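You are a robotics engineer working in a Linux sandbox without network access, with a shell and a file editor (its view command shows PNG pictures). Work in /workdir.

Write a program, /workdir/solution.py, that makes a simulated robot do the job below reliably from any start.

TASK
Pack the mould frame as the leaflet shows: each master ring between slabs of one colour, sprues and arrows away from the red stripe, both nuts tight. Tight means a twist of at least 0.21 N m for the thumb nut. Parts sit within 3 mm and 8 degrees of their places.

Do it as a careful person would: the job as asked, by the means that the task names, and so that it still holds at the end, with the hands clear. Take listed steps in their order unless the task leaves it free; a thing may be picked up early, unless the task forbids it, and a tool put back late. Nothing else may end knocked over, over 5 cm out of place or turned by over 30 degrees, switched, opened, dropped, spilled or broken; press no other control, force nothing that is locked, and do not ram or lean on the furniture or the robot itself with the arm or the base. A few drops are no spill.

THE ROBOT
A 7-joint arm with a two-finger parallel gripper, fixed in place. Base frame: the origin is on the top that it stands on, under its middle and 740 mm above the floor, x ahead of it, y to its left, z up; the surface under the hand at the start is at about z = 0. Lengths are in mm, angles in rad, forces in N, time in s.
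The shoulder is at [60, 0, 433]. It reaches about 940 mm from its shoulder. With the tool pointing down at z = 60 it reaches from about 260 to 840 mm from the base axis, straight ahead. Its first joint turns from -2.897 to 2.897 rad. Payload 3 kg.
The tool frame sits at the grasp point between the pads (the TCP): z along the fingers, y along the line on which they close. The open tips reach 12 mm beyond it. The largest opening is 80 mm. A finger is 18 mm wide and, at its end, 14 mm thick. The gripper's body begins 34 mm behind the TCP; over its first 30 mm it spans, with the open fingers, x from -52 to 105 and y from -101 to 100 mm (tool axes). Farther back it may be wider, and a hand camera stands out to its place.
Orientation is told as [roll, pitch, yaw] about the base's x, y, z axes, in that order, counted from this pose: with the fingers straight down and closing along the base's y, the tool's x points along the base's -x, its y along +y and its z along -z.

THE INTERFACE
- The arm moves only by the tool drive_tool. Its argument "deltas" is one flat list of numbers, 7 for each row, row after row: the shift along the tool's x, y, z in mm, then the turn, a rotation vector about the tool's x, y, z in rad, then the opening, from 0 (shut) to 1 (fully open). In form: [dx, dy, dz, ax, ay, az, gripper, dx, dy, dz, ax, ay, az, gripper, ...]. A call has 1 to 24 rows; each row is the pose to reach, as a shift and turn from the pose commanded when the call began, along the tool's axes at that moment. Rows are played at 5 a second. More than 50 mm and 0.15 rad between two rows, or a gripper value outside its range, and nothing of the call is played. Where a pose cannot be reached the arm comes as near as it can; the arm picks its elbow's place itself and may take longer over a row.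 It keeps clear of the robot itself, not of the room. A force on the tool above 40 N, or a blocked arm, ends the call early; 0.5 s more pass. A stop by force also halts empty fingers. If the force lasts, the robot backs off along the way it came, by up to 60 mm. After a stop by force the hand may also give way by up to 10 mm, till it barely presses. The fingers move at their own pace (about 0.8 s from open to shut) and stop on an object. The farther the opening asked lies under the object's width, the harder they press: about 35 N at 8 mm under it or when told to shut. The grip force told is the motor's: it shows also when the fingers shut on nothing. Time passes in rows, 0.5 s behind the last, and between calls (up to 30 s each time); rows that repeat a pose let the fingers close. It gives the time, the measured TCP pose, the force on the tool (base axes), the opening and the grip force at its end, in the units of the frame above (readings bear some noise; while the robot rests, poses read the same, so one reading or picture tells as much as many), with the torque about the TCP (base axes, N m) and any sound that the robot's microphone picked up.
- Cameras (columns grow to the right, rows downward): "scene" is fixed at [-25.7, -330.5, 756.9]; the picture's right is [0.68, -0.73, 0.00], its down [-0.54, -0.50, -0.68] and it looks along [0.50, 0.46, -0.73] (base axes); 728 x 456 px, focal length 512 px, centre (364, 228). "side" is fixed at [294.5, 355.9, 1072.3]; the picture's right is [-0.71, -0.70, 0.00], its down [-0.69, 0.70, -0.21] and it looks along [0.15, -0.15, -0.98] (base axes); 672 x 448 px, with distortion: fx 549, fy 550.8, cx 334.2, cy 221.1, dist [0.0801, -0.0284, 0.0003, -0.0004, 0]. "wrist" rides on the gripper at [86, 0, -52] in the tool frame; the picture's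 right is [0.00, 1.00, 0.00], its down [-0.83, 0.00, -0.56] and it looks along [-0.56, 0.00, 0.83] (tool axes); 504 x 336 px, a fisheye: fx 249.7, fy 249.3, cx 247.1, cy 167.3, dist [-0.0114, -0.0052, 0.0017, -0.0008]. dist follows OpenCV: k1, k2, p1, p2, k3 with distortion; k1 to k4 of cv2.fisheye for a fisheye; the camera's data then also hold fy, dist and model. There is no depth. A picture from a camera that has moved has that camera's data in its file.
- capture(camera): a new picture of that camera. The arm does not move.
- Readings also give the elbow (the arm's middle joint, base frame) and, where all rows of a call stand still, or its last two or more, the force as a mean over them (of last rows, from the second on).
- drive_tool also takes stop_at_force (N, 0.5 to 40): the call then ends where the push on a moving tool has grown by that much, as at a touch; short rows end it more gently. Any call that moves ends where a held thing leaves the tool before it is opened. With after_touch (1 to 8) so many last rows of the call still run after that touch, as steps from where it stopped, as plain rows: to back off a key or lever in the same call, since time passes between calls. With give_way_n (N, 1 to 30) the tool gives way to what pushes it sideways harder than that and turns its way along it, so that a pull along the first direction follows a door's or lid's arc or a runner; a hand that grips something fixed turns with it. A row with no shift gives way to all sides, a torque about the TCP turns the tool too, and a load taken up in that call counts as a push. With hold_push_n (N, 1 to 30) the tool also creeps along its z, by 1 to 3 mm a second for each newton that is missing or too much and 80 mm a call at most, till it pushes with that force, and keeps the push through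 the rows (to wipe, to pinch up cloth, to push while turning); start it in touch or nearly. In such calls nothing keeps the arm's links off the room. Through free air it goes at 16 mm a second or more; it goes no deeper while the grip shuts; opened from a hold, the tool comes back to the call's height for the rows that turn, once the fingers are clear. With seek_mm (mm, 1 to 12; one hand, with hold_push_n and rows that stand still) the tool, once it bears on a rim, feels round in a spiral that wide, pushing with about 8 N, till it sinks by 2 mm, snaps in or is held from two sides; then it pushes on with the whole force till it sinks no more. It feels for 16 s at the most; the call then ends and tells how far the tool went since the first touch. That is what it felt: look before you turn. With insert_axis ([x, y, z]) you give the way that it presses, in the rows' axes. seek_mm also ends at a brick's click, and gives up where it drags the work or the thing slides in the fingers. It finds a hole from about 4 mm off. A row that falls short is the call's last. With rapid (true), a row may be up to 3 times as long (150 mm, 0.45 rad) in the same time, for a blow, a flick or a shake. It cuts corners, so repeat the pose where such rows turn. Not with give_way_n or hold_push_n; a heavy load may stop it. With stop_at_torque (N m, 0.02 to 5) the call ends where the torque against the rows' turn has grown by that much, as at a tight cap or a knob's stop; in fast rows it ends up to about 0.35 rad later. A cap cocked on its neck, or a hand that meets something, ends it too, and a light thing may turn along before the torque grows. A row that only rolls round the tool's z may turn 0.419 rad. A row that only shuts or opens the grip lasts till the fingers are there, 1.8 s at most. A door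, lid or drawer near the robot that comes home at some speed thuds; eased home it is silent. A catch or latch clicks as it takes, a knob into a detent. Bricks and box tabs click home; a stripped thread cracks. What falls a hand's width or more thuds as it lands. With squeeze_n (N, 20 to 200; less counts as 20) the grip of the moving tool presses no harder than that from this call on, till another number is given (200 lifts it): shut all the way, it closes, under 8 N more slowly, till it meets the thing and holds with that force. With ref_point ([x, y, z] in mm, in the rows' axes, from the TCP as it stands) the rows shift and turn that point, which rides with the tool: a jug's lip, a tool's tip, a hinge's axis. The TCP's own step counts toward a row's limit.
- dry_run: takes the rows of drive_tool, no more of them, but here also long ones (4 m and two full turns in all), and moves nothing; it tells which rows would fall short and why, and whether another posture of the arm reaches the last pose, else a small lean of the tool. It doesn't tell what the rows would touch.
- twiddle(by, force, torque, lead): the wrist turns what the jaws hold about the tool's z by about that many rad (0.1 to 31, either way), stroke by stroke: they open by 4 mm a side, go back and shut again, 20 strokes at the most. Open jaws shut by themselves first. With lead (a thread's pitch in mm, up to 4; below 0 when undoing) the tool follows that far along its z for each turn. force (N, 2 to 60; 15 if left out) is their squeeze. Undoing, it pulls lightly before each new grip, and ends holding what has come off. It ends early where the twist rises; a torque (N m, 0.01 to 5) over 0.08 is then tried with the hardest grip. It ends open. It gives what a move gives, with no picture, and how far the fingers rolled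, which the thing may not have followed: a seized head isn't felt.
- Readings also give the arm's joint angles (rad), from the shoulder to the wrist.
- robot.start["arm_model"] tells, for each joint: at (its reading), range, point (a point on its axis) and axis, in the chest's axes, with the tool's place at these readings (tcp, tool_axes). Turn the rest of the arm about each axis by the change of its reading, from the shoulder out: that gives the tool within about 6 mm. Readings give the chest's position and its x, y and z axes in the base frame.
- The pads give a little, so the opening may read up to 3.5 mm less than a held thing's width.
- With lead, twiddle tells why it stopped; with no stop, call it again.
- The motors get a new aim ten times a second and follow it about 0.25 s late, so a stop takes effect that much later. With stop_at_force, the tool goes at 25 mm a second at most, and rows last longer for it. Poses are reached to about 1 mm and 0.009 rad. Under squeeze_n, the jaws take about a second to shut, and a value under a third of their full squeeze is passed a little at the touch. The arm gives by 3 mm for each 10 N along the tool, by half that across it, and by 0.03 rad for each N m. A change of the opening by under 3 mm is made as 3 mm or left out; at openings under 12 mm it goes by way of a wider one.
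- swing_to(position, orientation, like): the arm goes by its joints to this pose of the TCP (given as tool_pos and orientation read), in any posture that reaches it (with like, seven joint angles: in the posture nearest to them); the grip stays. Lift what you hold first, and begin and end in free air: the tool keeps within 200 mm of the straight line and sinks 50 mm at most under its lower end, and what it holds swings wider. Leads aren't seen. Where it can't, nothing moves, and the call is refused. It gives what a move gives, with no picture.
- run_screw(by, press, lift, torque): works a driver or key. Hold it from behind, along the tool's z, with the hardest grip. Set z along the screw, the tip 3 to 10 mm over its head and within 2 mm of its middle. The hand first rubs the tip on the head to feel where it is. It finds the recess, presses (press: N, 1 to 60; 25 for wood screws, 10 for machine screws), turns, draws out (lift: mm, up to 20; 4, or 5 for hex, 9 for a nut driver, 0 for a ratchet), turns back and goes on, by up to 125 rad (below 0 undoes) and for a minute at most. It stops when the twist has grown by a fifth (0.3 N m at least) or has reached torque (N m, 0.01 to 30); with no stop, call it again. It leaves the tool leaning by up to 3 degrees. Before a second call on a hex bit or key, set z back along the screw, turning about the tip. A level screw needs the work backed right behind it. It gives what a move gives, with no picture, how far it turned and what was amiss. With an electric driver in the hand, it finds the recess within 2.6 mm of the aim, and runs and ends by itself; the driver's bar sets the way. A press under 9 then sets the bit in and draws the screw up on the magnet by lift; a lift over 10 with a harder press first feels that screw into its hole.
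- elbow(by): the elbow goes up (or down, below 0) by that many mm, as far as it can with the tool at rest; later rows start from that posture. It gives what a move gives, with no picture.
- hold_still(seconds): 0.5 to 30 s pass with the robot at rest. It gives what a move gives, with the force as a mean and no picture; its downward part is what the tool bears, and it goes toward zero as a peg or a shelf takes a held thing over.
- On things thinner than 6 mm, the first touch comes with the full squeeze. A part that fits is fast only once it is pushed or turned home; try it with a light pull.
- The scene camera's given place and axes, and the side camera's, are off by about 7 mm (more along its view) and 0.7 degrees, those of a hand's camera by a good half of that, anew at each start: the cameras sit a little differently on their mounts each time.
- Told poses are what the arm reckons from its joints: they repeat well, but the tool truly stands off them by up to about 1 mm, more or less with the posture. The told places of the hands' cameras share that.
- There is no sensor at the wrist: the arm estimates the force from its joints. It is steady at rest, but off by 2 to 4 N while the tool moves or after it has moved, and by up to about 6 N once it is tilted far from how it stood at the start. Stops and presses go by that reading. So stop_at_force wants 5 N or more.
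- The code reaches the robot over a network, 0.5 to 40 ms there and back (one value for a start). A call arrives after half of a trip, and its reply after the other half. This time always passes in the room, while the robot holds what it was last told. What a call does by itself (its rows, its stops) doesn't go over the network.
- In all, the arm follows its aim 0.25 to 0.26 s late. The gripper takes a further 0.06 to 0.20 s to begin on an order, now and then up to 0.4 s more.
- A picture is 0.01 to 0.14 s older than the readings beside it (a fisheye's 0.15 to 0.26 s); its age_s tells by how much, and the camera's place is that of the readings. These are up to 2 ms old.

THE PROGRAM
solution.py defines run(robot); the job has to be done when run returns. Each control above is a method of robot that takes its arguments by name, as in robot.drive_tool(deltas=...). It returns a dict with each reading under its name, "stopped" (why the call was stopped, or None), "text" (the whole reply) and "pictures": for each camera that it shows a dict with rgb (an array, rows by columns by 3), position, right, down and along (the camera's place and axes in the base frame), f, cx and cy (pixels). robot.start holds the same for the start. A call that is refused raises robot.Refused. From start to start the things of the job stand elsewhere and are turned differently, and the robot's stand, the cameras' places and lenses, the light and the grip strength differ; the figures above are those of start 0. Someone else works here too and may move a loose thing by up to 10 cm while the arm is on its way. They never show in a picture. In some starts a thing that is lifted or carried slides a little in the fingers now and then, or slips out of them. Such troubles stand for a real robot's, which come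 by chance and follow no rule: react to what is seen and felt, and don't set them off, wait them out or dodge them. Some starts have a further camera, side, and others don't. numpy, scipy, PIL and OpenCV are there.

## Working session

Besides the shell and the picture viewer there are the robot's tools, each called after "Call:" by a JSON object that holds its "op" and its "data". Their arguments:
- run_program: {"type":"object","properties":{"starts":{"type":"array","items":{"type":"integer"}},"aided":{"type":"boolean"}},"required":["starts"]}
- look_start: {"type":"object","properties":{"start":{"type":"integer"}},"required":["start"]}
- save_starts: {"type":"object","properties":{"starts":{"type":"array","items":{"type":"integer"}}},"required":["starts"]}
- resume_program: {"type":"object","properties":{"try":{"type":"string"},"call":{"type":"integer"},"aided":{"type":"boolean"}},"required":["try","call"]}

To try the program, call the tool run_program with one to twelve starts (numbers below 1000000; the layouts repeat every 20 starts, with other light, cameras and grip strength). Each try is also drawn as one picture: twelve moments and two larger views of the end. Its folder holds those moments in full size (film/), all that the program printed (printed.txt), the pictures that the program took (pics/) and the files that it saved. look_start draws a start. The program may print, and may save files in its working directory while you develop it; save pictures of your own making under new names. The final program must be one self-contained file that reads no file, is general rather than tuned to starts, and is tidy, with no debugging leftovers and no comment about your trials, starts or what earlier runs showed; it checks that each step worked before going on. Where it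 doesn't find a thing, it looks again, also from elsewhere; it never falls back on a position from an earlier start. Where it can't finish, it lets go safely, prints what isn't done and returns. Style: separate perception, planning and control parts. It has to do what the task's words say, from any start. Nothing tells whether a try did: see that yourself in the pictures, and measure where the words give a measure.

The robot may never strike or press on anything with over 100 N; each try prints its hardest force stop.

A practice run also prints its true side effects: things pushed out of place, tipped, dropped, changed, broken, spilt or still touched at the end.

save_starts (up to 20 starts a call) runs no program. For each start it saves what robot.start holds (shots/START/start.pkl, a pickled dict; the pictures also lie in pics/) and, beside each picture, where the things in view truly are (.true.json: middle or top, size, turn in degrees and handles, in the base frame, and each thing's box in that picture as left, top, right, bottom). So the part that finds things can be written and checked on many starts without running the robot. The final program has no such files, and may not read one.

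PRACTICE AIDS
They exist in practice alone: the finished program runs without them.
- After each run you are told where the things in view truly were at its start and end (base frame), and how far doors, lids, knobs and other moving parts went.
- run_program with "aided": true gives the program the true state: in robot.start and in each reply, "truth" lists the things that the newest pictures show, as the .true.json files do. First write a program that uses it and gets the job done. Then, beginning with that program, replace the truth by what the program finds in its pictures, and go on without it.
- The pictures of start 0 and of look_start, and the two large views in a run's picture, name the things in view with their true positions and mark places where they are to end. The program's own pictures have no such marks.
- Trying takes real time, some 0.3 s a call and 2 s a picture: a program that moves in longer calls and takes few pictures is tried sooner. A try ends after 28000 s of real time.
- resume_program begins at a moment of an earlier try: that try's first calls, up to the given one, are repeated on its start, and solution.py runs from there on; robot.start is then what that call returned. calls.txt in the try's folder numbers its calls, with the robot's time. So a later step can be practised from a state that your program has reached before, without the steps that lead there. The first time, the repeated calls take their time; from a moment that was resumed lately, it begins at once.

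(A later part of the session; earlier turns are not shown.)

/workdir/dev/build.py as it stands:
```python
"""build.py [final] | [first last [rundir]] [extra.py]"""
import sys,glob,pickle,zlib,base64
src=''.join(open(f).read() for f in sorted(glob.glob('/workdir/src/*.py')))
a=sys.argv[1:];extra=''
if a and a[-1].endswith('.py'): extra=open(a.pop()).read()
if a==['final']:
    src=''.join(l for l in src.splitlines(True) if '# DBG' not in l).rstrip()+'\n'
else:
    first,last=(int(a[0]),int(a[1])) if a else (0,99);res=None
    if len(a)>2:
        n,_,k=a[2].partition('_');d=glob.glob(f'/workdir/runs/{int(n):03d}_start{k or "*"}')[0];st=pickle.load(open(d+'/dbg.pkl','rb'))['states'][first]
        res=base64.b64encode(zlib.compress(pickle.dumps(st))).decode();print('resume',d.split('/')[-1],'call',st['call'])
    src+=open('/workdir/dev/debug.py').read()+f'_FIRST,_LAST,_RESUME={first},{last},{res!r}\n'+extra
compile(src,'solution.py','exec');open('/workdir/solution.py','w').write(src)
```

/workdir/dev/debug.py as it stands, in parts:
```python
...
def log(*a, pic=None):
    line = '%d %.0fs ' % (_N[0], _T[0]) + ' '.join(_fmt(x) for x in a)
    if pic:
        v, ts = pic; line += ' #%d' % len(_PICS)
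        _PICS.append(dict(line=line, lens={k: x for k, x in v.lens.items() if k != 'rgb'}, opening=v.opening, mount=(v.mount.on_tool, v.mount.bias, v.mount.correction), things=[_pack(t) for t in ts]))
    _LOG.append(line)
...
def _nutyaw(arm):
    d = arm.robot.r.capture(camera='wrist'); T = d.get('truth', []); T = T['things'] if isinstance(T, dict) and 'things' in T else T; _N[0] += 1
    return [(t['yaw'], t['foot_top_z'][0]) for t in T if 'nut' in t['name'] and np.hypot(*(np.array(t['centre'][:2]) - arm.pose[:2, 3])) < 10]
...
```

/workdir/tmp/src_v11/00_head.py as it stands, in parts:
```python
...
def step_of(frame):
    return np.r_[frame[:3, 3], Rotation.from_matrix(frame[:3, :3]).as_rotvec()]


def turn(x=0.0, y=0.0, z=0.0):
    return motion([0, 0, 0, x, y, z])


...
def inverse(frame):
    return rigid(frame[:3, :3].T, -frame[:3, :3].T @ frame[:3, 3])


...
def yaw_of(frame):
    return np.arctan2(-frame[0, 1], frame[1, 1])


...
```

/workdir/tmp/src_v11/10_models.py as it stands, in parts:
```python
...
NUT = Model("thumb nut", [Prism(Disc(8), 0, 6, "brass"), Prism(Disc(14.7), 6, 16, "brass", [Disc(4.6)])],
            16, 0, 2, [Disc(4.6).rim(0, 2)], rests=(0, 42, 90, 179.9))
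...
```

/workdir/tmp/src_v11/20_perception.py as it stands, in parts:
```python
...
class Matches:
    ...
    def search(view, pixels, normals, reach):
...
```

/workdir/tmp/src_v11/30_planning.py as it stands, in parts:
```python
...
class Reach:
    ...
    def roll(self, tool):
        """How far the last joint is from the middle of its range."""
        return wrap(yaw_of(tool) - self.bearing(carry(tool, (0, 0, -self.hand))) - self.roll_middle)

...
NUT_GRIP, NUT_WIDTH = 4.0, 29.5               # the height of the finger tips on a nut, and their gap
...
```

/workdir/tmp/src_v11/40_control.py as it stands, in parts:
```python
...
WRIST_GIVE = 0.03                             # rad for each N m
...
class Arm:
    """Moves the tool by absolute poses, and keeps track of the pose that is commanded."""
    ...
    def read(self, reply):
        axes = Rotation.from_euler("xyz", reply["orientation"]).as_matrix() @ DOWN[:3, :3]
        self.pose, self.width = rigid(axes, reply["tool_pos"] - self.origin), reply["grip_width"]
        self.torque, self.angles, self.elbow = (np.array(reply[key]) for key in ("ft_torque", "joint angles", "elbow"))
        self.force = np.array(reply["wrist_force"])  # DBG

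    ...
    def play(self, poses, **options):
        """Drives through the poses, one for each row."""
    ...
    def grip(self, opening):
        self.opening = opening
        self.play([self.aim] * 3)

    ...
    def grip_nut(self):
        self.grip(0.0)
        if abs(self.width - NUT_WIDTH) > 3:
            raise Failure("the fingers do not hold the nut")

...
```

Call:
{"op": "run_program", "data": {"starts": [388,4003,4004,4006,4008,4010,4011,4012,4015,4017,4019,4028], "aided": true}}

```text
start 388: the program ran to its end; ended at 1171 s after 852 calls; force stops 0; side effects: none; picture: runs/064_start388/film.png
truly, at the start (base frame, mm): guide pin middle [358.0, 749.0, 23.0], turned 88.0 degrees; guide pin middle [355.0, 689.0, 23.0], turned 88.0 degrees; window frame middle [54.0, 315.0, 6.0], turned -90.0 degrees; window frame middle [275.0, 192.0, 6.0], turned -80.0 degrees; pink rubber bed middle [91.0, 626.0, 6.0], turned -60.0 degrees; pink rubber cover middle [279.0, 706.0, 6.0], turned -96.0 degrees; master ring middle [75.0, 506.0, 5.0], turned 146.0 degrees; orange rubber bed middle [121.0, 714.0, 6.0], turned -93.0 degrees; orange rubber cover middle [274.0, 787.0, 6.0], turned -124.0 degrees; master ring middle [155.0, 468.0, 5.0], turned -171.0 degrees; blue rubber bed middle [120.0, 813.0, 6.0], turned -105.0 degrees; blue rubber cover middle [265.0, 628.0, 6.0], turned -87.0 degrees; master ring middle [128.0, 364.0, 5.0], turned -176.0 degrees; press plate middle [364.0, 442.0, 14.0], turned -87.0 degrees; thumb nut middle [371.0, 294.0, 8.0], turned 89.0 degrees; thumb nut middle [388.0, 240.0, 8.0], turned 77.0 degrees
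truly, at the end (base frame, mm): guide pin middle [273.0, 364.0, 24.0], turned 19.0 degrees; guide pin middle [215.0, 556.0, 24.0], turned 102.0 degrees; window frame middle [243.0, 460.0, 32.0], turned -90.0 degrees; window frame middle [243.0, 460.0, 20.0], turned -90.0 degrees; pink rubber bed middle [243.0, 518.0, 20.0], turned -90.0 degrees; pink rubber cover middle [243.0, 519.0, 32.0], turned -90.0 degrees; master ring middle [248.0, 519.0, 26.0], turned -90.0 degrees; orange rubber bed middle [243.0, 460.0, 20.0], turned -90.0 degrees; orange rubber cover middle [243.0, 460.0, 32.0], turned -90.0 degrees; master ring middle [247.0, 460.0, 26.0], turned -90.0 degrees; blue rubber bed middle [244.0, 402.0, 20.0], turned -90.0 degrees; blue rubber cover middle [243.0, 402.0, 32.0], turned -90.0 degrees; master ring middle [248.0, 402.0, 26.0], turned -91.0 degrees; press plate middle [243.0, 460.0, 52.0], turned -90.0 degrees; thumb nut middle [244.0, 556.0, 52.0], turned -10.0 degrees; thumb nut middle [244.0, 364.0, 52.0], turned -62.0 degrees
thumb nut: stopped in row 6: the held thing left the tool; the commanded pose is now the measured one

start 4003: the program ran to its end; ended at 1128 s after 824 calls; force stops 0; side effects: none; picture: runs/064_start4003/film.png
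truly, at the start (base frame, mm): guide pin middle [744.0, -361.0, 23.0], turned 26.0 degrees; guide pin middle [690.0, -388.0, 23.0], turned 26.0 degrees; window frame middle [212.0, -175.0, 6.0], turned 180.0 degrees; window frame middle [167.0, -295.0, 6.0], turned -177.0 degrees; pink rubber bed middle [634.0, -155.0, 6.0], turned 165.0 degrees; pink rubber cover middle [709.0, -242.0, 6.0], turned -180.0 degrees; master ring middle [451.0, -79.0, 5.0], turned 72.0 degrees; orange rubber bed middle [582.0, -27.0, 6.0], turned 172.0 degrees; orange rubber cover middle [815.0, -280.0, 6.0], turned 165.0 degrees; master ring middle [486.0, -145.0, 5.0], turned 54.0 degrees; blue rubber bed middle [754.0, -72.0, 6.0], turned -159.0 degrees; blue rubber cover middle [642.0, -243.0, 6.0], turned -170.0 degrees; master ring middle [402.0, -138.0, 5.0], turned 94.0 degrees; press plate middle [460.0, -370.0, 14.0], turned 175.0 degrees; thumb nut middle [307.0, -384.0, 8.0], turned 2.0 degrees; thumb nut middle [192.0, -408.0, 8.0], turned -16.0 degrees
truly, at the end (base frame, mm): guide pin middle [364.0, -273.0, 24.0], turned -40.0 degrees; guide pin middle [556.0, -214.0, 24.0], turned 55.0 degrees; window frame middle [460.0, -243.0, 32.0], turned -180.0 degrees; window frame middle [459.0, -243.0, 20.0], turned -180.0 degrees; pink rubber bed middle [518.0, -243.0, 20.0], turned -180.0 degrees; pink rubber cover middle [518.0, -243.0, 32.0], turned -180.0 degrees; master ring middle [460.0, -248.0, 26.0], turned -180.0 degrees; orange rubber bed middle [460.0, -244.0, 20.0], turned -180.0 degrees; orange rubber cover middle [460.0, -244.0, 32.0], turned -180.0 degrees; master ring middle [518.0, -248.0, 26.0], turned -179.0 degrees; blue rubber bed middle [402.0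, -243.0, 20.0], turned -180.0 degrees; blue rubber cover middle [403.0, -243.0, 32.0], turned -180.0 degrees; master ring middle [402.0, -248.0, 26.0], turned -180.0 degrees; press plate middle [460.0, -243.0, 52.0], turned -180.0 degrees; thumb nut middle [556.0, -243.0, 52.0], turned -142.0 degrees; thumb nut middle [364.0, -244.0, 52.0], turned 173.0 degrees
window frame: stopped in row 2: the held thing left the tool; the commanded pose is now the measured one
window frame: the fingers are empty

start 4004: the program ran to its end; ended at 1104 s after 820 calls; force stops 0; side effects: none; picture: runs/064_start4004/film.png
truly, at the start (base frame, mm): guide pin middle [820.0, 219.0, 23.0], turned 53.0 degrees; guide pin middle [784.0, 172.0, 23.0], turned 53.0 degrees; window frame middle [236.0, 11.0, 6.0], turned -129.0 degrees; window frame middle [369.0, -121.0, 6.0], turned -138.0 degrees; pink rubber bed middle [476.0, 302.0, 6.0], turned -121.0 degrees; pink rubber cover middle [744.0, 273.0, 6.0], turned -143.0 degrees; master ring middle [428.0, 250.0, 5.0], turned 127.0 degrees; orange rubber bed middle [562.0, 378.0, 6.0], turned -121.0 degrees; orange rubber cover middle [797.0, 336.0, 6.0], turned -164.0 degrees; master ring middle [463.0, 215.0, 5.0], turned 140.0 degrees; blue rubber bed middle [646.0, 460.0, 6.0], turned -169.0 degrees; blue rubber cover middle [696.0, 217.0, 6.0], turned -133.0 degrees; master ring middle [366.0, 121.0, 5.0], turned 158.0 degrees; press plate middle [612.0, 17.0, 14.0], turned -131.0 degrees; thumb nut middle [514.0, -133.0, 8.0], turned 58.0 degrees; thumb nut middle [415.0, -190.0, 8.0], turned 58.0 degrees
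truly, at the end (base frame, mm): guide pin middle [486.0, 29.0, 24.0], turned -10.0 degrees; guide pin middle [581.0, 206.0, 24.0], turned 70.0 degrees; window frame middle [533.0, 118.0, 32.0], turned -135.0 degrees; window frame middle [533.0, 118.0, 20.0], turned -135.0 degrees; pink rubber bed middle [574.0, 159.0, 20.0], turned -135.0 degrees; pink rubber cover middle [574.0, 159.0, 32.0], turned -135.0 degrees; master ring middle [537.0, 114.0, 26.0], turned -135.0 degrees; orange rubber bed middle [533.0, 117.0, 20.0], turned -135.0 degrees; orange rubber cover middle [533.0, 117.0, 32.0], turned -135.0 degrees; master ring middle [495.0, 74.0, 26.0], turned -135.0 degrees; blue rubber bed middle [493.0, 77.0, 20.0], turned -135.0 degrees; blue rubber cover middle [492.0, 77.0, 32.0], turned -135.0 degrees; master ring middle [578.0, 156.0, 26.0], turned -137.0 degrees; press plate middle [533.0, 118.0, 52.0], turned -135.0 degrees; thumb nut middle [465.0, 49.0, 52.0], turned -89.0 degrees; thumb nut middle [601.0, 185.0, 52.0], turned -33.0 degrees
pink cover: the pink cover is gone from its place

start 4006: the program ran to its end; ended at 1070 s after 802 calls; force stops 0; side effects: none; picture: runs/064_start4006/film.png
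truly, at the start (base frame, mm): guide pin middle [749.0, 205.0, 23.0], turned 30.0 degrees; guide pin middle [697.0, 175.0, 23.0], turned 30.0 degrees; window frame middle [237.0, 25.0, 6.0], turned -131.0 degrees; window frame middle [344.0, -82.0, 6.0], turned -140.0 degrees; pink rubber bed middle [398.0, 372.0, 6.0], turned -133.0 degrees; pink rubber cover middle [770.0, 294.0, 6.0], turned -96.0 degrees; master ring middle [460.0, 323.0, 5.0], turned 126.0 degrees; orange rubber bed middle [526.0, 370.0, 6.0], turned -146.0 degrees; orange rubber cover middle [787.0, 405.0, 6.0], turned -154.0 degrees; master ring middle [438.0, 223.0, 5.0], turned 118.0 degrees; blue rubber bed middle [590.0, 480.0, 6.0], turned -145.0 degrees; blue rubber cover middle [625.0, 277.0, 6.0], turned -120.0 degrees; master ring middle [352.0, 168.0, 5.0], turned 166.0 degrees; press plate middle [583.0, 55.0, 14.0], turned -136.0 degrees; thumb nut middle [495.0, -83.0, 8.0], turned 50.0 degrees; thumb nut middle [431.0, -172.0, 8.0], turned 43.0 degrees
truly, at the end (base frame, mm): guide pin middle [450.0, 64.0, 24.0], turned 20.0 degrees; guide pin middle [545.0, 241.0, 24.0], turned 40.0 degrees; window frame middle [498.0, 153.0, 32.0], turned -135.0 degrees; window frame middle [498.0, 153.0, 20.0], turned -135.0 degrees; pink rubber bed middle [539.0, 194.0, 20.0], turned -135.0 degrees; pink rubber cover middle [539.0, 195.0, 32.0], turned -135.0 degrees; master ring middle [501.0, 150.0, 26.0], turned -135.0 degrees; orange rubber bed middle [498.0, 153.0, 20.0], turned -135.0 degrees; orange rubber cover middle [498.0, 153.0, 32.0], turned -135.0 degrees; master ring middle [460.0, 109.0, 26.0], turned -135.0 degrees; blue rubber bed middle [457.0, 112.0, 20.0],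 turned -135.0 degrees; blue rubber cover middle [456.0, 112.0, 32.0], turned -135.0 degrees; master ring middle [542.0, 191.0, 26.0], turned -134.0 degrees; press plate middle [497.0, 153.0, 52.0], turned -135.0 degrees; thumb nut middle [430.0, 85.0, 52.0], turned -84.0 degrees; thumb nut middle [566.0, 221.0, 52.0], turned -125.0 degrees

start 4008: the program ran to its end; ended at 1143 s after 825 calls; force stops 0; side effects: none; picture: runs/064_start4008/film.png
truly, at the start (base frame, mm): guide pin middle [358.0, 749.0, 23.0], turned 88.0 degrees; guide pin middle [355.0, 689.0, 23.0], turned 88.0 degrees; window frame middle [54.0, 315.0, 6.0], turned -90.0 degrees; window frame middle [275.0, 192.0, 6.0], turned -80.0 degrees; pink rubber bed middle [91.0, 626.0, 6.0], turned -60.0 degrees; pink rubber cover middle [279.0, 706.0, 6.0], turned -96.0 degrees; master ring middle [75.0, 506.0, 5.0], turned 146.0 degrees; orange rubber bed middle [121.0, 714.0, 6.0], turned -93.0 degrees; orange rubber cover middle [274.0, 787.0, 6.0], turned -124.0 degrees; master ring middle [155.0, 468.0, 5.0], turned -171.0 degrees; blue rubber bed middle [120.0, 813.0, 6.0], turned -105.0 degrees; blue rubber cover middle [265.0, 628.0, 6.0], turned -87.0 degrees; master ring middle [128.0, 364.0, 5.0], turned -176.0 degrees; press plate middle [364.0, 442.0, 14.0], turned -87.0 degrees; thumb nut middle [371.0, 294.0, 8.0], turned 89.0 degrees; thumb nut middle [388.0, 240.0, 8.0], turned 77.0 degrees
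truly, at the end (base frame, mm): guide pin middle [273.0, 364.0, 24.0], turned 20.0 degrees; guide pin middle [214.0, 556.0, 24.0], turned 100.0 degrees; window frame middle [244.0, 460.0, 32.0], turned -90.0 degrees; window frame middle [244.0, 460.0, 20.0], turned 90.0 degrees; pink rubber bed middle [243.0, 518.0, 20.0], turned -90.0 degrees; pink rubber cover middle [243.0, 518.0, 32.0], turned -90.0 degrees; master ring middle [247.0, 518.0, 26.0], turned -90.0 degrees; orange rubber bed middle [243.0, 460.0, 20.0], turned -90.0 degrees; orange rubber cover middle [244.0, 460.0, 32.0], turned -90.0 degrees; master ring middle [248.0, 460.0, 26.0], turned -91.0 degrees; blue rubber bed middle [244.0, 402.0, 20.0], turned -90.0 degrees; blue rubber cover middle [244.0, 402.0, 32.0], turned -90.0 degrees; master ring middle [249.0, 402.0, 26.0], turned -91.0 degrees; press plate middle [243.0, 460.0, 52.0], turned -90.0 degrees; thumb nut middle [243.0, 556.0, 52.0], turned -23.0 degrees; thumb nut middle [244.0, 364.0, 52.0], turned -59.0 degrees
blue bed: the blue bed is gone from its place

start 4010: the program ran to its end; ended at 1098 s after 822 calls; force stops 0; side effects: none; picture: runs/064_start4010/film.png
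truly, at the start (base frame, mm): guide pin middle [832.0, 217.0, 23.0], turned 19.0 degrees; guide pin middle [775.0, 197.0, 23.0], turned 19.0 degrees; window frame middle [273.0, 19.0, 6.0], turned -104.0 degrees; window frame middle [365.0, -132.0, 6.0], turned -130.0 degrees; pink rubber bed middle [542.0, 361.0, 6.0], turned -132.0 degrees; pink rubber cover middle [727.0, 298.0, 6.0], turned -129.0 degrees; master ring middle [500.0, 261.0, 5.0], turned 119.0 degrees; orange rubber bed middle [656.0, 349.0, 6.0], turned -155.0 degrees; orange rubber cover middle [837.0, 307.0, 6.0], turned -134.0 degrees; master ring middle [459.0, 176.0, 5.0], turned 138.0 degrees; blue rubber bed middle [772.0, 429.0, 6.0], turned -144.0 degrees; blue rubber cover middle [661.0, 240.0, 6.0], turned -129.0 degrees; master ring middle [382.0, 141.0, 5.0], turned 157.0 degrees; press plate middle [620.0, 25.0, 14.0], turned -137.0 degrees; thumb nut middle [517.0, -115.0, 8.0], turned 39.0 degrees; thumb nut middle [460.0, -185.0, 8.0], turned 82.0 degrees
truly, at the end (base frame, mm): guide pin middle [486.0, 29.0, 24.0], turned -40.0 degrees; guide pin middle [581.0, 206.0, 24.0], turned 25.0 degrees; window frame middle [533.0, 118.0, 32.0], turned -135.0 degrees; window frame middle [533.0, 118.0, 20.0], turned -135.0 degrees; pink rubber bed middle [574.0, 159.0, 20.0], turned -135.0 degrees; pink rubber cover middle [574.0, 159.0, 32.0], turned -135.0 degrees; master ring middle [536.0, 115.0, 26.0], turned -135.0 degrees; orange rubber bed middle [533.0, 117.0, 20.0], turned -135.0 degrees; orange rubber cover middle [533.0, 118.0, 32.0], turned -135.0 degrees; master ring middle [495.0, 74.0, 26.0], turned -135.0 degrees; blue rubber bed middle [492.0, 77.0, 20.0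], turned -135.0 degrees; blue rubber cover middle [492.0, 77.0, 32.0], turned -135.0 degrees; master ring middle [577.0, 156.0, 26.0], turned -134.0 degrees; press plate middle [534.0, 118.0, 52.0], turned -135.0 degrees; thumb nut middle [601.0, 185.0, 52.0], turned -96.0 degrees; thumb nut middle [465.0, 49.0, 52.0], turned -81.0 degrees

start 4011: the program ran to its end; ended at 1055 s after 801 calls; force stops 0; side effects: none; picture: runs/064_start4011/film.png
truly, at the start (base frame, mm): guide pin middle [780.0, 209.0, 23.0], turned 42.0 degrees; guide pin middle [735.0, 169.0, 23.0], turned 42.0 degrees; window frame middle [256.0, -1.0, 6.0], turned -116.0 degrees; window frame middle [366.0, -129.0, 6.0], turned -134.0 degrees; pink rubber bed middle [487.0, 350.0, 6.0], turned -117.0 degrees; pink rubber cover middle [733.0, 293.0, 6.0], turned -137.0 degrees; master ring middle [561.0, 283.0, 5.0], turned 125.0 degrees; orange rubber bed middle [547.0, 429.0, 6.0], turned -172.0 degrees; orange rubber cover middle [773.0, 356.0, 6.0], turned -112.0 degrees; master ring middle [487.0, 236.0, 5.0], turned 164.0 degrees; blue rubber bed middle [631.0, 480.0, 6.0], turned -106.0 degrees; blue rubber cover middle [681.0, 220.0, 6.0], turned -128.0 degrees; master ring middle [421.0, 204.0, 5.0], turned 110.0 degrees; press plate middle [640.0, 45.0, 14.0], turned -134.0 degrees; thumb nut middle [517.0, -131.0, 8.0], turned 52.0 degrees; thumb nut middle [469.0, -204.0, 8.0], turned 31.0 degrees
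truly, at the end (base frame, mm): guide pin middle [486.0, 29.0, 24.0], turned 35.0 degrees; guide pin middle [580.0, 206.0, 24.0], turned 55.0 degrees; window frame middle [533.0, 118.0, 32.0], turned -135.0 degrees; window frame middle [533.0, 118.0, 20.0], turned -135.0 degrees; pink rubber bed middle [574.0, 158.0, 20.0], turned -135.0 degrees; pink rubber cover middle [574.0, 159.0, 32.0], turned -135.0 degrees; master ring middle [495.0, 74.0, 26.0], turned -135.0 degrees; orange rubber bed middle [533.0, 118.0, 20.0], turned -135.0 degrees; orange rubber cover middle [533.0, 118.0, 32.0], turned -135.0 degrees; blue rubber bed middle [492.0, 77.0, 20.0], turned -135.0 degrees; blue rubber cover middle [492.0, 77.0, 32.0], turned -135.0 degrees; master ring middle [577.0, 156.0, 26.0], turned -135.0 degrees; press plate middle [534.0, 117.0, 52.0], turned -135.0 degrees; thumb nut middle [465.0, 49.0, 52.0], turned -98.0 degrees; thumb nut middle [601.0, 185.0, 52.0], turned -141.0 degrees; frame base plate middle [533.0, 117.0, 29.0], turned -135.0 degrees
master ring: the master ring is gone from its place

start 4012: the program ran to its end; ended at 1154 s after 850 calls; force stops 0; side effects: none; picture: runs/064_start4012/film.png
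truly, at the start (base frame, mm): guide pin middle [763.0, 192.0, 23.0], turned 78.0 degrees; guide pin middle [751.0, 134.0, 23.0], turned 78.0 degrees; window frame middle [277.0, 6.0, 6.0], turned -109.0 degrees; window frame middle [375.0, -121.0, 6.0], turned -136.0 degrees; pink rubber bed middle [488.0, 338.0, 6.0], turned -101.0 degrees; pink rubber cover middle [746.0, 283.0, 6.0], turned -138.0 degrees; master ring middle [543.0, 252.0, 5.0], turned 141.0 degrees; orange rubber bed middle [556.0, 397.0, 6.0], turned -132.0 degrees; orange rubber cover middle [810.0, 364.0, 6.0], turned -139.0 degrees; master ring middle [424.0, 221.0, 5.0], turned 155.0 degrees; blue rubber bed middle [648.0, 481.0, 6.0], turned -147.0 degrees; blue rubber cover middle [656.0, 250.0, 6.0], turned -154.0 degrees; master ring middle [405.0, 121.0, 5.0], turned 134.0 degrees; press plate middle [625.0, 21.0, 14.0], turned -136.0 degrees; thumb nut middle [497.0, -121.0, 8.0], turned 54.0 degrees; thumb nut middle [432.0, -185.0, 8.0], turned 43.0 degrees
truly, at the end (base frame, mm): guide pin middle [486.0, 29.0, 24.0], turned 65.0 degrees; guide pin middle [580.0, 206.0, 24.0], turned 100.0 degrees; window frame middle [533.0, 118.0, 32.0], turned -135.0 degrees; window frame middle [533.0, 118.0, 20.0], turned -135.0 degrees; pink rubber bed middle [574.0, 158.0, 20.0], turned -135.0 degrees; pink rubber cover middle [574.0, 159.0, 32.0], turned -135.0 degrees; master ring middle [536.0, 115.0, 26.0], turned -135.0 degrees; orange rubber bed middle [533.0, 118.0, 20.0], turned -135.0 degrees; orange rubber cover middle [533.0, 118.0, 32.0], turned -135.0 degrees; master ring middle [577.0, 155.0, 26.0], turned -135.0 degrees; blue rubber bed middle [492.0, 77.0, 20.0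], turned -135.0 degrees; blue rubber cover middle [492.0, 77.0, 32.0], turned -134.0 degrees; master ring middle [495.0, 73.0, 26.0], turned -135.0 degrees; press plate middle [533.0, 118.0, 52.0], turned -135.0 degrees; thumb nut middle [601.0, 185.0, 52.0], turned -87.0 degrees; thumb nut middle [465.0, 50.0, 52.0], turned -112.0 degrees
pink cover: the pink cover is gone from its place

start 4015: the program ran to its end; ended at 1108 s after 818 calls; force stops 0; side effects: none; picture: runs/064_start4015/film.png
truly, at the start (base frame, mm): guide pin middle [769.0, 262.0, 23.0], turned 32.0 degrees; guide pin middle [718.0, 230.0, 23.0], turned 32.0 degrees; window frame middle [234.0, 37.0, 6.0], turned -135.0 degrees; window frame middle [343.0, -94.0, 6.0], turned -135.0 degrees; pink rubber bed middle [465.0, 365.0, 6.0], turned -115.0 degrees; pink rubber cover middle [688.0, 328.0, 6.0], turned -138.0 degrees; master ring middle [371.0, 265.0, 5.0], turned 130.0 degrees; orange rubber bed middle [619.0, 407.0, 6.0], turned -134.0 degrees; orange rubber cover middle [781.0, 401.0, 6.0], turned -128.0 degrees; master ring middle [503.0, 289.0, 5.0], turned 145.0 degrees; blue rubber bed middle [687.0, 456.0, 6.0], turned -105.0 degrees; blue rubber cover middle [614.0, 270.0, 6.0], turned -128.0 degrees; master ring middle [389.0, 203.0, 5.0], turned 137.0 degrees; press plate middle [593.0, 74.0, 14.0], turned -130.0 degrees; thumb nut middle [516.0, -53.0, 8.0], turned 45.0 degrees; thumb nut middle [430.0, -141.0, 8.0], turned 73.0 degrees
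truly, at the end (base frame, mm): guide pin middle [450.0, 64.0, 24.0], turned 20.0 degrees; guide pin middle [545.0, 241.0, 24.0], turned 40.0 degrees; window frame middle [498.0, 153.0, 32.0], turned -135.0 degrees; window frame middle [498.0, 153.0, 20.0], turned -135.0 degrees; pink rubber bed middle [539.0, 194.0, 20.0], turned -135.0 degrees; pink rubber cover middle [539.0, 194.0, 32.0], turned -135.0 degrees; master ring middle [542.0, 191.0, 26.0], turned -136.0 degrees; orange rubber bed middle [497.0, 153.0, 20.0], turned -136.0 degrees; orange rubber cover middle [497.0, 153.0, 32.0], turned -135.0 degrees; master ring middle [460.0, 109.0, 26.0], turned -135.0 degrees; blue rubber bed middle [456.0, 113.0, 20.0], turned -135.0 degrees; blue rubber cover middle [457.0, 112.0, 32.0], turned -135.0 degrees; master ring middle [500.0, 150.0, 26.0], turned -135.0 degrees; press plate middle [498.0, 153.0, 52.0], turned -135.0 degrees; thumb nut middle [430.0, 85.0, 52.0], turned -97.0 degrees; thumb nut middle [566.0, 221.0, 52.0], turned -70.0 degrees

start 4017: the program ran to its end; ended at 1195 s after 885 calls; force stops 0; side effects: none; picture: runs/064_start4017/film.png
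truly, at the start (base frame, mm): guide pin middle [805.0, 267.0, 23.0], turned 38.0 degrees; guide pin middle [758.0, 230.0, 23.0], turned 38.0 degrees; window frame middle [233.0, 34.0, 6.0], turned -133.0 degrees; window frame middle [348.0, -87.0, 6.0], turned -132.0 degrees; pink rubber bed middle [435.0, 339.0, 6.0], turned -139.0 degrees; pink rubber cover middle [736.0, 145.0, 6.0], turned -162.0 degrees; master ring middle [428.0, 238.0, 5.0], turned 123.0 degrees; orange rubber bed middle [500.0, 408.0, 6.0], turned -128.0 degrees; orange rubber cover middle [822.0, 336.0, 6.0], turned -133.0 degrees; master ring middle [500.0, 243.0, 5.0], turned 126.0 degrees; blue rubber bed middle [738.0, 388.0, 6.0], turned -115.0 degrees; blue rubber cover middle [683.0, 275.0, 6.0], turned -112.0 degrees; master ring middle [377.0, 167.0, 5.0], turned 123.0 degrees; press plate middle [611.0, 14.0, 14.0], turned -139.0 degrees; thumb nut middle [492.0, -84.0, 8.0], turned 35.0 degrees; thumb nut middle [448.0, -194.0, 8.0], turned 6.0 degrees
truly, at the end (base frame, mm): guide pin middle [486.0, 29.0, 24.0], turned -26.0 degrees; guide pin middle [581.0, 205.0, 24.0], turned 40.0 degrees; window frame middle [533.0, 117.0, 32.0], turned -135.0 degrees; window frame middle [533.0, 117.0, 20.0], turned -135.0 degrees; pink rubber bed middle [574.0, 158.0, 20.0], turned -135.0 degrees; pink rubber cover middle [574.0, 158.0, 32.0], turned -135.0 degrees; master ring middle [577.0, 155.0, 26.0], turned -135.0 degrees; orange rubber bed middle [533.0, 117.0, 20.0], turned -135.0 degrees; orange rubber cover middle [533.0, 117.0, 32.0], turned -135.0 degrees; master ring middle [495.0, 74.0, 26.0], turned -136.0 degrees; blue rubber bed middle [492.0, 77.0, 20.0], turned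 -135.0 degrees; blue rubber cover middle [492.0, 77.0, 32.0], turned -135.0 degrees; master ring middle [536.0, 114.0, 26.0], turned -135.0 degrees; press plate middle [533.0, 118.0, 52.0], turned -135.0 degrees; thumb nut middle [601.0, 185.0, 52.0], turned -93.0 degrees; thumb nut middle [465.0, 49.0, 52.0], turned -153.0 degrees

start 4019: the program ran to its end; ended at 1138 s after 850 calls; force stops 0; side effects: none; picture: runs/064_start4019/film.png
truly, at the start (base frame, mm): guide pin middle [743.0, 272.0, 23.0], turned 59.0 degrees; guide pin middle [712.0, 221.0, 23.0], turned 59.0 degrees; window frame middle [262.0, 29.0, 6.0], turned -134.0 degrees; window frame middle [338.0, -63.0, 6.0], turned -138.0 degrees; pink rubber bed middle [405.0, 377.0, 6.0], turned -126.0 degrees; pink rubber cover middle [674.0, 337.0, 6.0], turned -143.0 degrees; master ring middle [463.0, 308.0, 5.0], turned 112.0 degrees; orange rubber bed middle [572.0, 359.0, 6.0], turned -106.0 degrees; orange rubber cover middle [768.0, 341.0, 6.0], turned -132.0 degrees; master ring middle [433.0, 227.0, 5.0], turned 105.0 degrees; blue rubber bed middle [730.0, 432.0, 6.0], turned -162.0 degrees; blue rubber cover middle [628.0, 275.0, 6.0], turned -131.0 degrees; master ring middle [385.0, 261.0, 5.0], turned 144.0 degrees; press plate middle [595.0, 71.0, 14.0], turned -130.0 degrees; thumb nut middle [472.0, -77.0, 8.0], turned 60.0 degrees; thumb nut middle [417.0, -122.0, 8.0], turned 67.0 degrees
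truly, at the end (base frame, mm): guide pin middle [450.0, 65.0, 24.0], turned 50.0 degrees; guide pin middle [545.0, 241.0, 24.0], turned 70.0 degrees; window frame middle [498.0, 153.0, 32.0], turned -135.0 degrees; window frame middle [498.0, 153.0, 20.0], turned -135.0 degrees; pink rubber bed middle [539.0, 194.0, 20.0], turned -135.0 degrees; pink rubber cover middle [539.0, 194.0, 32.0], turned -135.0 degrees; master ring middle [501.0, 149.0, 26.0], turned -135.0 degrees; orange rubber bed middle [498.0, 153.0, 20.0], turned -135.0 degrees; orange rubber cover middle [498.0, 153.0, 32.0], turned -135.0 degrees; master ring middle [542.0, 191.0, 26.0], turned -135.0 degrees; blue rubber bed middle [457.0, 112.0, 20.0], turned -135.0 degrees; blue rubber cover middle [456.0, 112.0, 32.0], turned -135.0 degrees; master ring middle [459.0, 109.0, 26.0], turned -135.0 degrees; press plate middle [498.0, 153.0, 52.0], turned -135.0 degrees; thumb nut middle [566.0, 220.0, 52.0], turned -76.0 degrees; thumb nut middle [430.0, 85.0, 52.0], turned -81.0 degrees
orange bed: the orange bed is gone from its place

start 4028: the program ran to its end; ended at 1161 s after 853 calls; force stops 0; side effects: none; picture: runs/064_start4028/film.png
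truly, at the start (base frame, mm): guide pin middle [358.0, 749.0, 23.0], turned 88.0 degrees; guide pin middle [355.0, 689.0, 23.0], turned 88.0 degrees; window frame middle [54.0, 315.0, 6.0], turned -90.0 degrees; window frame middle [275.0, 192.0, 6.0], turned -80.0 degrees; pink rubber bed middle [91.0, 626.0, 6.0], turned -60.0 degrees; pink rubber cover middle [279.0, 706.0, 6.0], turned -96.0 degrees; master ring middle [75.0, 506.0, 5.0], turned 146.0 degrees; orange rubber bed middle [121.0, 714.0, 6.0], turned -93.0 degrees; orange rubber cover middle [274.0, 787.0, 6.0], turned -124.0 degrees; master ring middle [155.0, 468.0, 5.0], turned -171.0 degrees; blue rubber bed middle [120.0, 813.0, 6.0], turned -105.0 degrees; blue rubber cover middle [265.0, 628.0, 6.0], turned -87.0 degrees; master ring middle [128.0, 364.0, 5.0], turned -176.0 degrees; press plate middle [364.0, 442.0, 14.0], turned -87.0 degrees; thumb nut middle [371.0, 294.0, 8.0], turned 89.0 degrees; thumb nut middle [388.0, 240.0, 8.0], turned 77.0 degrees
truly, at the end (base frame, mm): guide pin middle [272.0, 364.0, 24.0], turned 20.0 degrees; guide pin middle [214.0, 556.0, 24.0], turned 70.0 degrees; window frame middle [243.0, 461.0, 32.0], turned -90.0 degrees; window frame middle [243.0, 461.0, 20.0], turned -90.0 degrees; pink rubber bed middle [243.0, 519.0, 20.0], turned -90.0 degrees; pink rubber cover middle [243.0, 519.0, 32.0], turned -90.0 degrees; master ring middle [248.0, 519.0, 26.0], turned -90.0 degrees; orange rubber bed middle [243.0, 461.0, 20.0], turned -90.0 degrees; orange rubber cover middle [243.0, 460.0, 32.0], turned -89.0 degrees; master ring middle [248.0, 460.0, 26.0], turned -90.0 degrees; blue rubber bed middle [243.0, 403.0, 20.0], turned -90.0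 degrees; blue rubber cover middle [243.0, 403.0, 32.0], turned -90.0 degrees; master ring middle [248.0, 403.0, 26.0], turned -90.0 degrees; press plate middle [243.0, 461.0, 52.0], turned -90.0 degrees; thumb nut middle [244.0, 556.0, 52.0], turned -27.0 degrees; thumb nut middle [244.0, 364.0, 52.0], turned -65.0 degrees
master ring: the master ring is gone from its place
```

```bash
cd /workdir; python3 dev/build.py final; for r in runs/064_*; do echo $r $(grep -E "pressed" $r/log.txt | awk '{for(i=1;i<=NF;i++) if($i=="pressed") printf "%s ", $(i+1)}') NUT $(grep NUT $r/log.txt | awk '{print $NF}' | cut -c1-4) $(grep -c DONE $r/log.txt); done
```

```text
runs/064_start388 2.50 -0.45 -0.55 -0.95 -0.55 -0.95 -0.95 -0.25 -0.65 NUT 35.0 37.0 1
runs/064_start4003 0.10 -0.37 -0.07 -0.17 -0.47 -0.27 -0.57 0.03 0.33 NUT 43.0 42.0 1
runs/064_start4004 0.30 -0.19 -0.09 -0.09 -0.19 -0.39 -0.49 0.01 0.01 NUT 34.0 35.0 1
runs/064_start4006 0.60 -0.69 -0.69 -0.69 -0.79 -0.79 -0.69 -0.19 -0.49 NUT 28.0 27.0 1
runs/064_start4008 0.30 -0.21 -0.41 -0.31 -0.21 -0.51 -0.91 0.19 0.09 NUT 35.0 32.0 1
runs/064_start4010 0.40 -0.40 -0.50 -0.40 -0.60 -0.70 -0.70 0.00 -0.10 NUT 32.0 33.0 1
runs/064_start4011 0.60 -0.52 -0.42 -0.32 -0.52 -0.52 -0.52 -0.12 -0.22 NUT 38.0 38.0 1
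runs/064_start4012 0.00 -0.33 -0.33 -0.33 -0.43 -0.73 -0.63 0.27 0.07 NUT 41.0 42.0 1
runs/064_start4015 0.00 -0.23 -0.33 -0.43 -0.83 -0.63 -0.63 -0.13 -0.23 NUT 33.0 34.0 1
runs/064_start4017 0.80 -0.72 -0.72 -0.72 -0.62 -0.82 -0.82 -0.32 -0.42 NUT 25.0 31.0 1
runs/064_start4019 0.30 -0.20 -0.30 -0.30 -0.30 -0.40 -0.60 0.10 0.00 NUT 39.0 39.0 1
runs/064_start4028 0.10 -0.22 -0.22 -0.32 -0.52 -0.62 -0.62 -0.02 -0.02 NUT 38.0 39.0 1
```

```bash
cd /workdir; cat > tmp/t8.py <<'E'
import glob,re,numpy as np
rows=[]
for d in sorted(glob.glob('runs/0[3-6]*')):
    try: L=open(d+'/log.txt').read().split('\n');R=open(d+'/replies.txt').read().split('\n')
    except: continue
    G=[float(m.group(2)) for l in R for m in [re.search(r' g ([\d.]+) ([\d.]+) ',l)] if m and 27<float(m.group(1))<31 and float(m.group(2))>5]
    tq=None
    for l in L:
        if ' torque True' in l: tq=np.array(l.split('(')[1].strip(')').split(),float)
        if ' NUT ' in l and tq is not None:
            try: rows.append((np.median(G),float(l.split()[-1]),np.sort(tq[-20:])[-3],np.sort(tq[-20:])[-1],d[5:]))
            except: pass
rows.sort()
for r in rows[:16]+rows[-6:]: print('%.1f %.0f %.2f %.2f %s'%r)
A=np.array([r[:4] for r in rows if 15<r[1]<60]);print(len(A),np.polyfit(A[:,0],A[:,1],1),np.polyfit(A[:,1],A[:,3],1),np.median(A[:,3]/A[:,1]),np.median(A[:,2]/A[:,1]))
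E
python3 tmp/t8.py; grep -E "torque|NUT|stroke|preload" runs/064_start4017/log.txt | cut -c1-330
```

```text
20.9 31 0.23 0.28 050_start115
20.9 31 0.29 0.38 050_start115
21.0 25 0.27 0.36 064_start4017
21.0 27 0.26 0.34 064_start4006
21.0 28 0.24 0.37 064_start4006
21.0 28 0.25 0.30 047_start115
21.0 29 0.32 0.37 047_start115
21.0 31 0.23 0.28 064_start4017
21.0 329 0.25 0.28 042_start115
23.0 27 0.26 0.33 059_start248
23.0 27 0.26 0.33 059_start248
23.0 30 0.28 0.34 034_start41
23.0 32 0.27 0.33 063_start4016
23.0 32 0.33 0.38 034_start41
23.0 35 0.32 0.38 063_start4016
24.0 30 0.23 0.29 059_start3027
45.0 39 0.47 0.50 063_start4007
45.0 40 0.42 0.44 063_start4007
45.0 42 0.36 0.51 060_start2003
45.0 42 0.53 0.54 064_start4003
45.0 42 0.53 0.67 060_start2003
45.0 43 0.48 0.61 064_start4003
110 [ 0.50153027 18.88639349] [ 0.01704454 -0.15459799] 0.012582010582010583 0.01
629 868s preload 2.10 (-3.10 -0.50 6.20)
632 872s stroke 0.70 (-1.80 0.50 3.40) (-0.16 -0.13 0.02) 28.60
639 884s stroke -1.28 (0.80 1.40 -2.10) (-0.15 0.13 -0.02) 28.60
646 897s stroke -0.74 (-0.10 1.90 -2.20) (-0.20 0.07 -0.13) 28.60
653 909s stroke -1.30 (0.10 -0.10 -1.20) (-0.05 0.10 0.15) 28.60
660 921s stroke -1.36 (-1.00 1.90 1.90) (-0.16 -0.13 0.10) 28.60
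667 933s stroke -1.12 (0.90 1.40 -3.40) (-0.07 0.18 -0.05) 28.60
674 946s stroke -1.17 (-0.10 0.20 -2.50) (-0.08 0.04 -0.06) 28.60
717 992s torque True 0.06 (0.04 -0.05 -0.03 0.03 -0.10 -0.07 -0.04 -0.13 -0.10 -0.15 -0.12 0.07 0.03 0.08 0.11 0.01 0.01 0.12 0.30 0.36 0.23 0.25 0.16 0.09 0.11 -0.04 -0.10 0.11 0.27)
720 994s NUT [(-68.0, 51.0)] [(-11.0, 44.0)] [(-93.0, 44.0)] 25.00
745 1030s preload 2.35 (-3.80 1.10 7.50)
748 1033s stroke 1.05 (-0.90 0.60 5.60) (-0.08 0.13 0.06) 29.30
755 1045s stroke -0.38 (-2.40 -0.70 1.50) (0.20 0.12 -0.02) 28.60
762 1057s stroke -0.64 (0.00 0.00 -2.00) (0.02 0.04 -0.02) 28.60
769 1069s stroke -0.50 (0.70 0.00 1.60) (-0.04 -0.05 0.17) 28.60
776 1080s stroke -0.66 (1.30 1.80 2.00) (-0.25 0.23 0.19) 28.60
783 1091s stroke -1.22 (1.70 0.60 -0.70) (-0.20 0.07 0.09) 28.60
790 1102s stroke -1.17 (1.90 0.50 1.20) (0.10 0.03 0.02) 28.60
856 1164s torque False 0.12 (0.04 0.04 -0.08 -0.04 -0.12 -0.07 -0.17 -0.16 -0.09 -0.09 -0.03 -0.09 -0.03 -0.07 -0.05 -0.00 0.00 0.01 0.02 -0.04 0.03 -0.01 0.08 0.10 0.20 0.11 0.04 0.05 -0.03 -0.04 -0.02 0.18 0.06 0.18 0.15 -0.01 -0.04 0.11 0.27 0.13 0.12 -0.02 0.06 -0.12 0.13 0.28 0.15 0.04 0.04 0.02 -0.01 0.19)
877 1187s torque True 0.14 (0.15 0.06 0.08 -0.03 -0.14 0.25 0.28 0.23 0.11)
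880 1189s NUT [(-122.0, 51.0)] [(-54.0, 44.0)] [(-153.0, 44.0)] 31.00
```

```bash
cd /workdir && grep -n "NUT = " -A2 src/10_models.py; cat > tmp/h3.py <<'E'
def _before(job):
    def twist(self):
        def feel(st):
            self.play([self.aim @ turn(z=st)] * 2)
            return self.torque[2], step_of(inverse(self.pose) @ self.aim)[5] / WRIST_GIVE
        self.roll(-1.5)
        free = np.mean([feel(0.03) for _ in range(20)], axis=0)
        self.grip_nut()
        for k in range(110):
            y = _nutyaw(self); a = (self.y0[0][0] - y[0][0] + 180) % 360 - 180
            if k: log('CURVE', a, t[0] - free[0], t[1] - free[1], self.width, np.degrees(yaw_of(self.aim)), np.degrees(yaw_of(self.pose)))
            t = feel(0.25 if a < -35 else 0.03)
            if k > 65: break
        self.grip(NUT_WIDTH + 9)
        return True
    Arm.twist = twist
E
python3 dev/build.py 14 15 64_4003 tmp/h3.py
```

```text
233:NUT = Model("thumb nut", [Prism(Disc(8), 0, 6, "brass"), Prism(Disc(14.7), 6, 16, "brass", [Disc(4.6)])],
234-            16, 0, 2, [Disc(4.6).rim(0, 2)], rests=(0, 42, 90, 179.9))
235-BEDS, COVERS = zip(*[slab_models(colour) for colour in COLOURS])
resume 064_start4003 call 583
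```

Call:
{"op": "resume_program", "data": {"try": "064_start4003", "call": 583, "aided": true}}

```text
start 4003: the program ran to its end; ended at 1308 s after 514 calls; force stops 1, the hardest at 40 N; side effects: none; picture: runs/065_start4003/film.png
truly, at the start (base frame, mm): guide pin middle [744.0, -361.0, 23.0], turned 26.0 degrees; guide pin middle [690.0, -388.0, 23.0], turned 26.0 degrees; window frame middle [212.0, -175.0, 6.0], turned 180.0 degrees; window frame middle [167.0, -295.0, 6.0], turned -177.0 degrees; pink rubber bed middle [634.0, -155.0, 6.0], turned 165.0 degrees; pink rubber cover middle [709.0, -242.0, 6.0], turned -180.0 degrees; master ring middle [451.0, -79.0, 5.0], turned 72.0 degrees; orange rubber bed middle [582.0, -27.0, 6.0], turned 172.0 degrees; orange rubber cover middle [815.0, -280.0, 6.0], turned 165.0 degrees; master ring middle [486.0, -145.0, 5.0], turned 54.0 degrees; blue rubber bed middle [754.0, -72.0, 6.0], turned -159.0 degrees; blue rubber cover middle [642.0, -243.0, 6.0], turned -170.0 degrees; master ring middle [402.0, -138.0, 5.0], turned 94.0 degrees; press plate middle [460.0, -370.0, 14.0], turned 175.0 degrees; thumb nut middle [307.0, -384.0, 8.0], turned 2.0 degrees; thumb nut middle [192.0, -408.0, 8.0], turned -16.0 degrees
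truly, at the end (base frame, mm): guide pin middle [364.0, -272.0, 24.0], turned -40.0 degrees; guide pin middle [556.0, -214.0, 24.0], turned 55.0 degrees; window frame middle [460.0, -243.0, 32.0], turned 180.0 degrees; window frame middle [459.0, -243.0, 20.0], turned 180.0 degrees; pink rubber bed middle [517.0, -243.0, 20.0], turned 180.0 degrees; pink rubber cover middle [518.0, -243.0, 32.0], turned -180.0 degrees; master ring middle [460.0, -247.0, 26.0], turned -180.0 degrees; orange rubber bed middle [460.0, -243.0, 20.0], turned 180.0 degrees; orange rubber cover middle [460.0, -243.0, 32.0], turned 180.0 degrees; master ring middle [518.0, -248.0, 26.0], turned -180.0 degrees; blue rubber bed middle [401.0, -243.0, 20.0], turned 180.0 degrees; blue rubber cover middle [402.0, -243.0, 32.0], turned 180.0 degrees; master ring middle [402.0, -247.0, 26.0], turned 180.0 degrees; press plate middle [460.0, -242.0, 52.0], turned 180.0 degrees; thumb nut middle [556.0, -243.0, 52.0], turned -141.0 degrees; thumb nut middle [364.0, -243.0, 52.0], turned 175.0 degrees
thumb nut: stopped in row 2: the force on the tool passed its limit at 40 N (the readings are from after the stop); the commanded pose is now the measured one
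```

```bash
cd /workdir; python3 dev/build.py final; grep -E "CURVE|NUT" runs/065_start4003/log.txt | awk '{if($3=="NUT") print "\n"$0; else printf "%d:%s/%s/%s ", $4,$5,$6,$7}'
```

```text
-44:0.01/-0.10/28.80 -30:-0.08/-0.13/28.80 -28:0.02/-0.03/28.80 -27:-0.07/-0.07/28.80 -25:-0.08/-0.03/28.80 -23:-0.06/-0.10/28.80 -22:-0.06/0.03/28.80 -20:0.03/-0.07/28.80 -18:-0.06/0.00/28.80 -16:-0.07/-0.03/28.80 -15:0.01/-0.10/28.80 -13:-0.03/-0.20/28.80 -11:-0.06/0.03/28.80 -10:-0.04/0.00/28.80 -8:-0.05/-0.07/28.80 -6:0.01/-0.10/28.80 -5:0.07/0.03/28.50 -3:0.12/0.03/28.50 -2:0.09/0.10/28.50 0:0.09/0.10/28.50 2:0.07/-0.07/28.50 4:0.09/0.03/28.50 5:0.09/0.10/28.50 6:0.11/-0.07/28.50 6:0.17/0.00/28.50 8:0.17/0.00/28.50 10:0.06/-0.10/28.50 11:0.25/0.10/28.50 12:0.13/-0.07/28.50 14:0.17/0.03/28.50 15:0.29/0.07/28.50 17:0.15/0.07/28.50 18:0.36/0.10/28.50 20:0.18/0.10/28.50 21:0.09/0.23/28.50 22:0.21/0.17/28.50 24:0.13/0.07/28.50 25:0.24/0.27/28.50 27:0.43/0.23/28.50 28:0.37/0.23/28.50 29:0.13/0.23/28.50 31:0.21/0.23/28.50 32:0.47/0.20/28.50 33:0.13/0.37/28.50 35:0.51/0.33/28.50 36:0.27/0.30/28.50 37:0.37/0.37/28.50 39:0.28/0.43/28.50 39:0.47/0.43/28.80 40:0.37/0.43/28.80 40:0.29/0.23/29.00 41:0.51/0.37/29.00 41:0.42/0.37/29.00 41:0.27/0.20/29.00 41:0.13/0.23/29.20 41:0.29/0.23/29.20 41:0.32/0.07/29.20 41:0.18/0.20/29.00 41:0.19/0.13/29.00 41:-0.00/0.03/29.00 41:0.02/0.10/28.80 41:-0.16/-0.20/28.50 41:-0.08/-0.17/28.50 42:0.02/0.07/28.50 42:0.39/0.13/28.50 42:0.34/0.27/28.50 
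811 1015s NUT [(-99.0, 51.0)] [(-40.0, 44.0)] [(-141.0, 44.0)] 42.00
-45:-0.04/-0.13/29.00 -31:-0.02/-0.19/29.00 -29:0.02/-0.09/29.00 -28:0.00/-0.09/29.00 -26:-0.02/-0.09/29.00 -24:0.04/-0.13/29.00 -23:-0.04/-0.19/29.00 -21:0.03/-0.13/29.00 -20:0.02/0.01/29.00 -18:-0.01/0.04/29.00 -16:0.10/0.04/29.00 -14:0.03/-0.06/29.00 -13:0.08/0.07/29.00 -11:0.03/-0.13/29.00 -10:0.07/0.07/29.00 -8:0.05/-0.09/29.00 -6:0.06/-0.13/29.00 -5:-0.06/-0.03/28.80 -3:0.01/-0.06/28.80 -1:0.15/-0.03/28.80 0:0.20/0.04/28.80 2:0.18/0.11/28.80 4:0.06/-0.13/28.80 5:0.02/0.07/28.80 7:0.07/0.14/28.80 9:0.01/-0.03/28.80 10:-0.03/0.04/28.80 11:-0.05/0.04/28.80 13:0.10/0.07/28.80 13:0.01/0.07/28.50 13:0.06/0.07/28.50 14:0.04/0.07/28.50 15:0.06/0.11/28.50 16:0.09/0.11/28.50 18:0.20/0.07/28.50 19:0.30/0.14/28.50 20:0.25/0.14/28.50 21:0.32/0.14/28.50 23:0.29/0.11/28.50 24:0.12/0.31/28.50 26:0.14/0.14/28.50 27:0.24/0.31/28.50 28:0.43/0.27/28.50 30:0.23/0.41/28.50 31:0.43/0.41/28.50 32:0.47/0.41/28.50 34:0.33/0.37/28.50 35:0.37/0.44/28.50 36:0.35/0.41/28.80 38:0.45/0.41/28.80 38:0.41/0.34/28.80 38:0.46/0.37/29.00 39:0.40/0.44/29.00 39:0.41/0.37/29.00 39:0.35/0.34/29.00 39:0.32/0.31/29.20 39:0.33/0.31/29.20 39:0.28/0.21/29.00 40:0.26/0.11/29.00 40:0.21/0.17/29.00 40:0.17/-0.06/29.00 40:0.16/-0.03/28.80 40:-0.08/-0.09/28.50 40:0.03/-0.03/28.50 40:0.16/0.24/28.50 40:0.33/0.34/28.50 
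1092 1303s NUT [(-145.0, 51.0)] [(-86.0, 44.0)] [(175.0, 44.0)] 40.00
```

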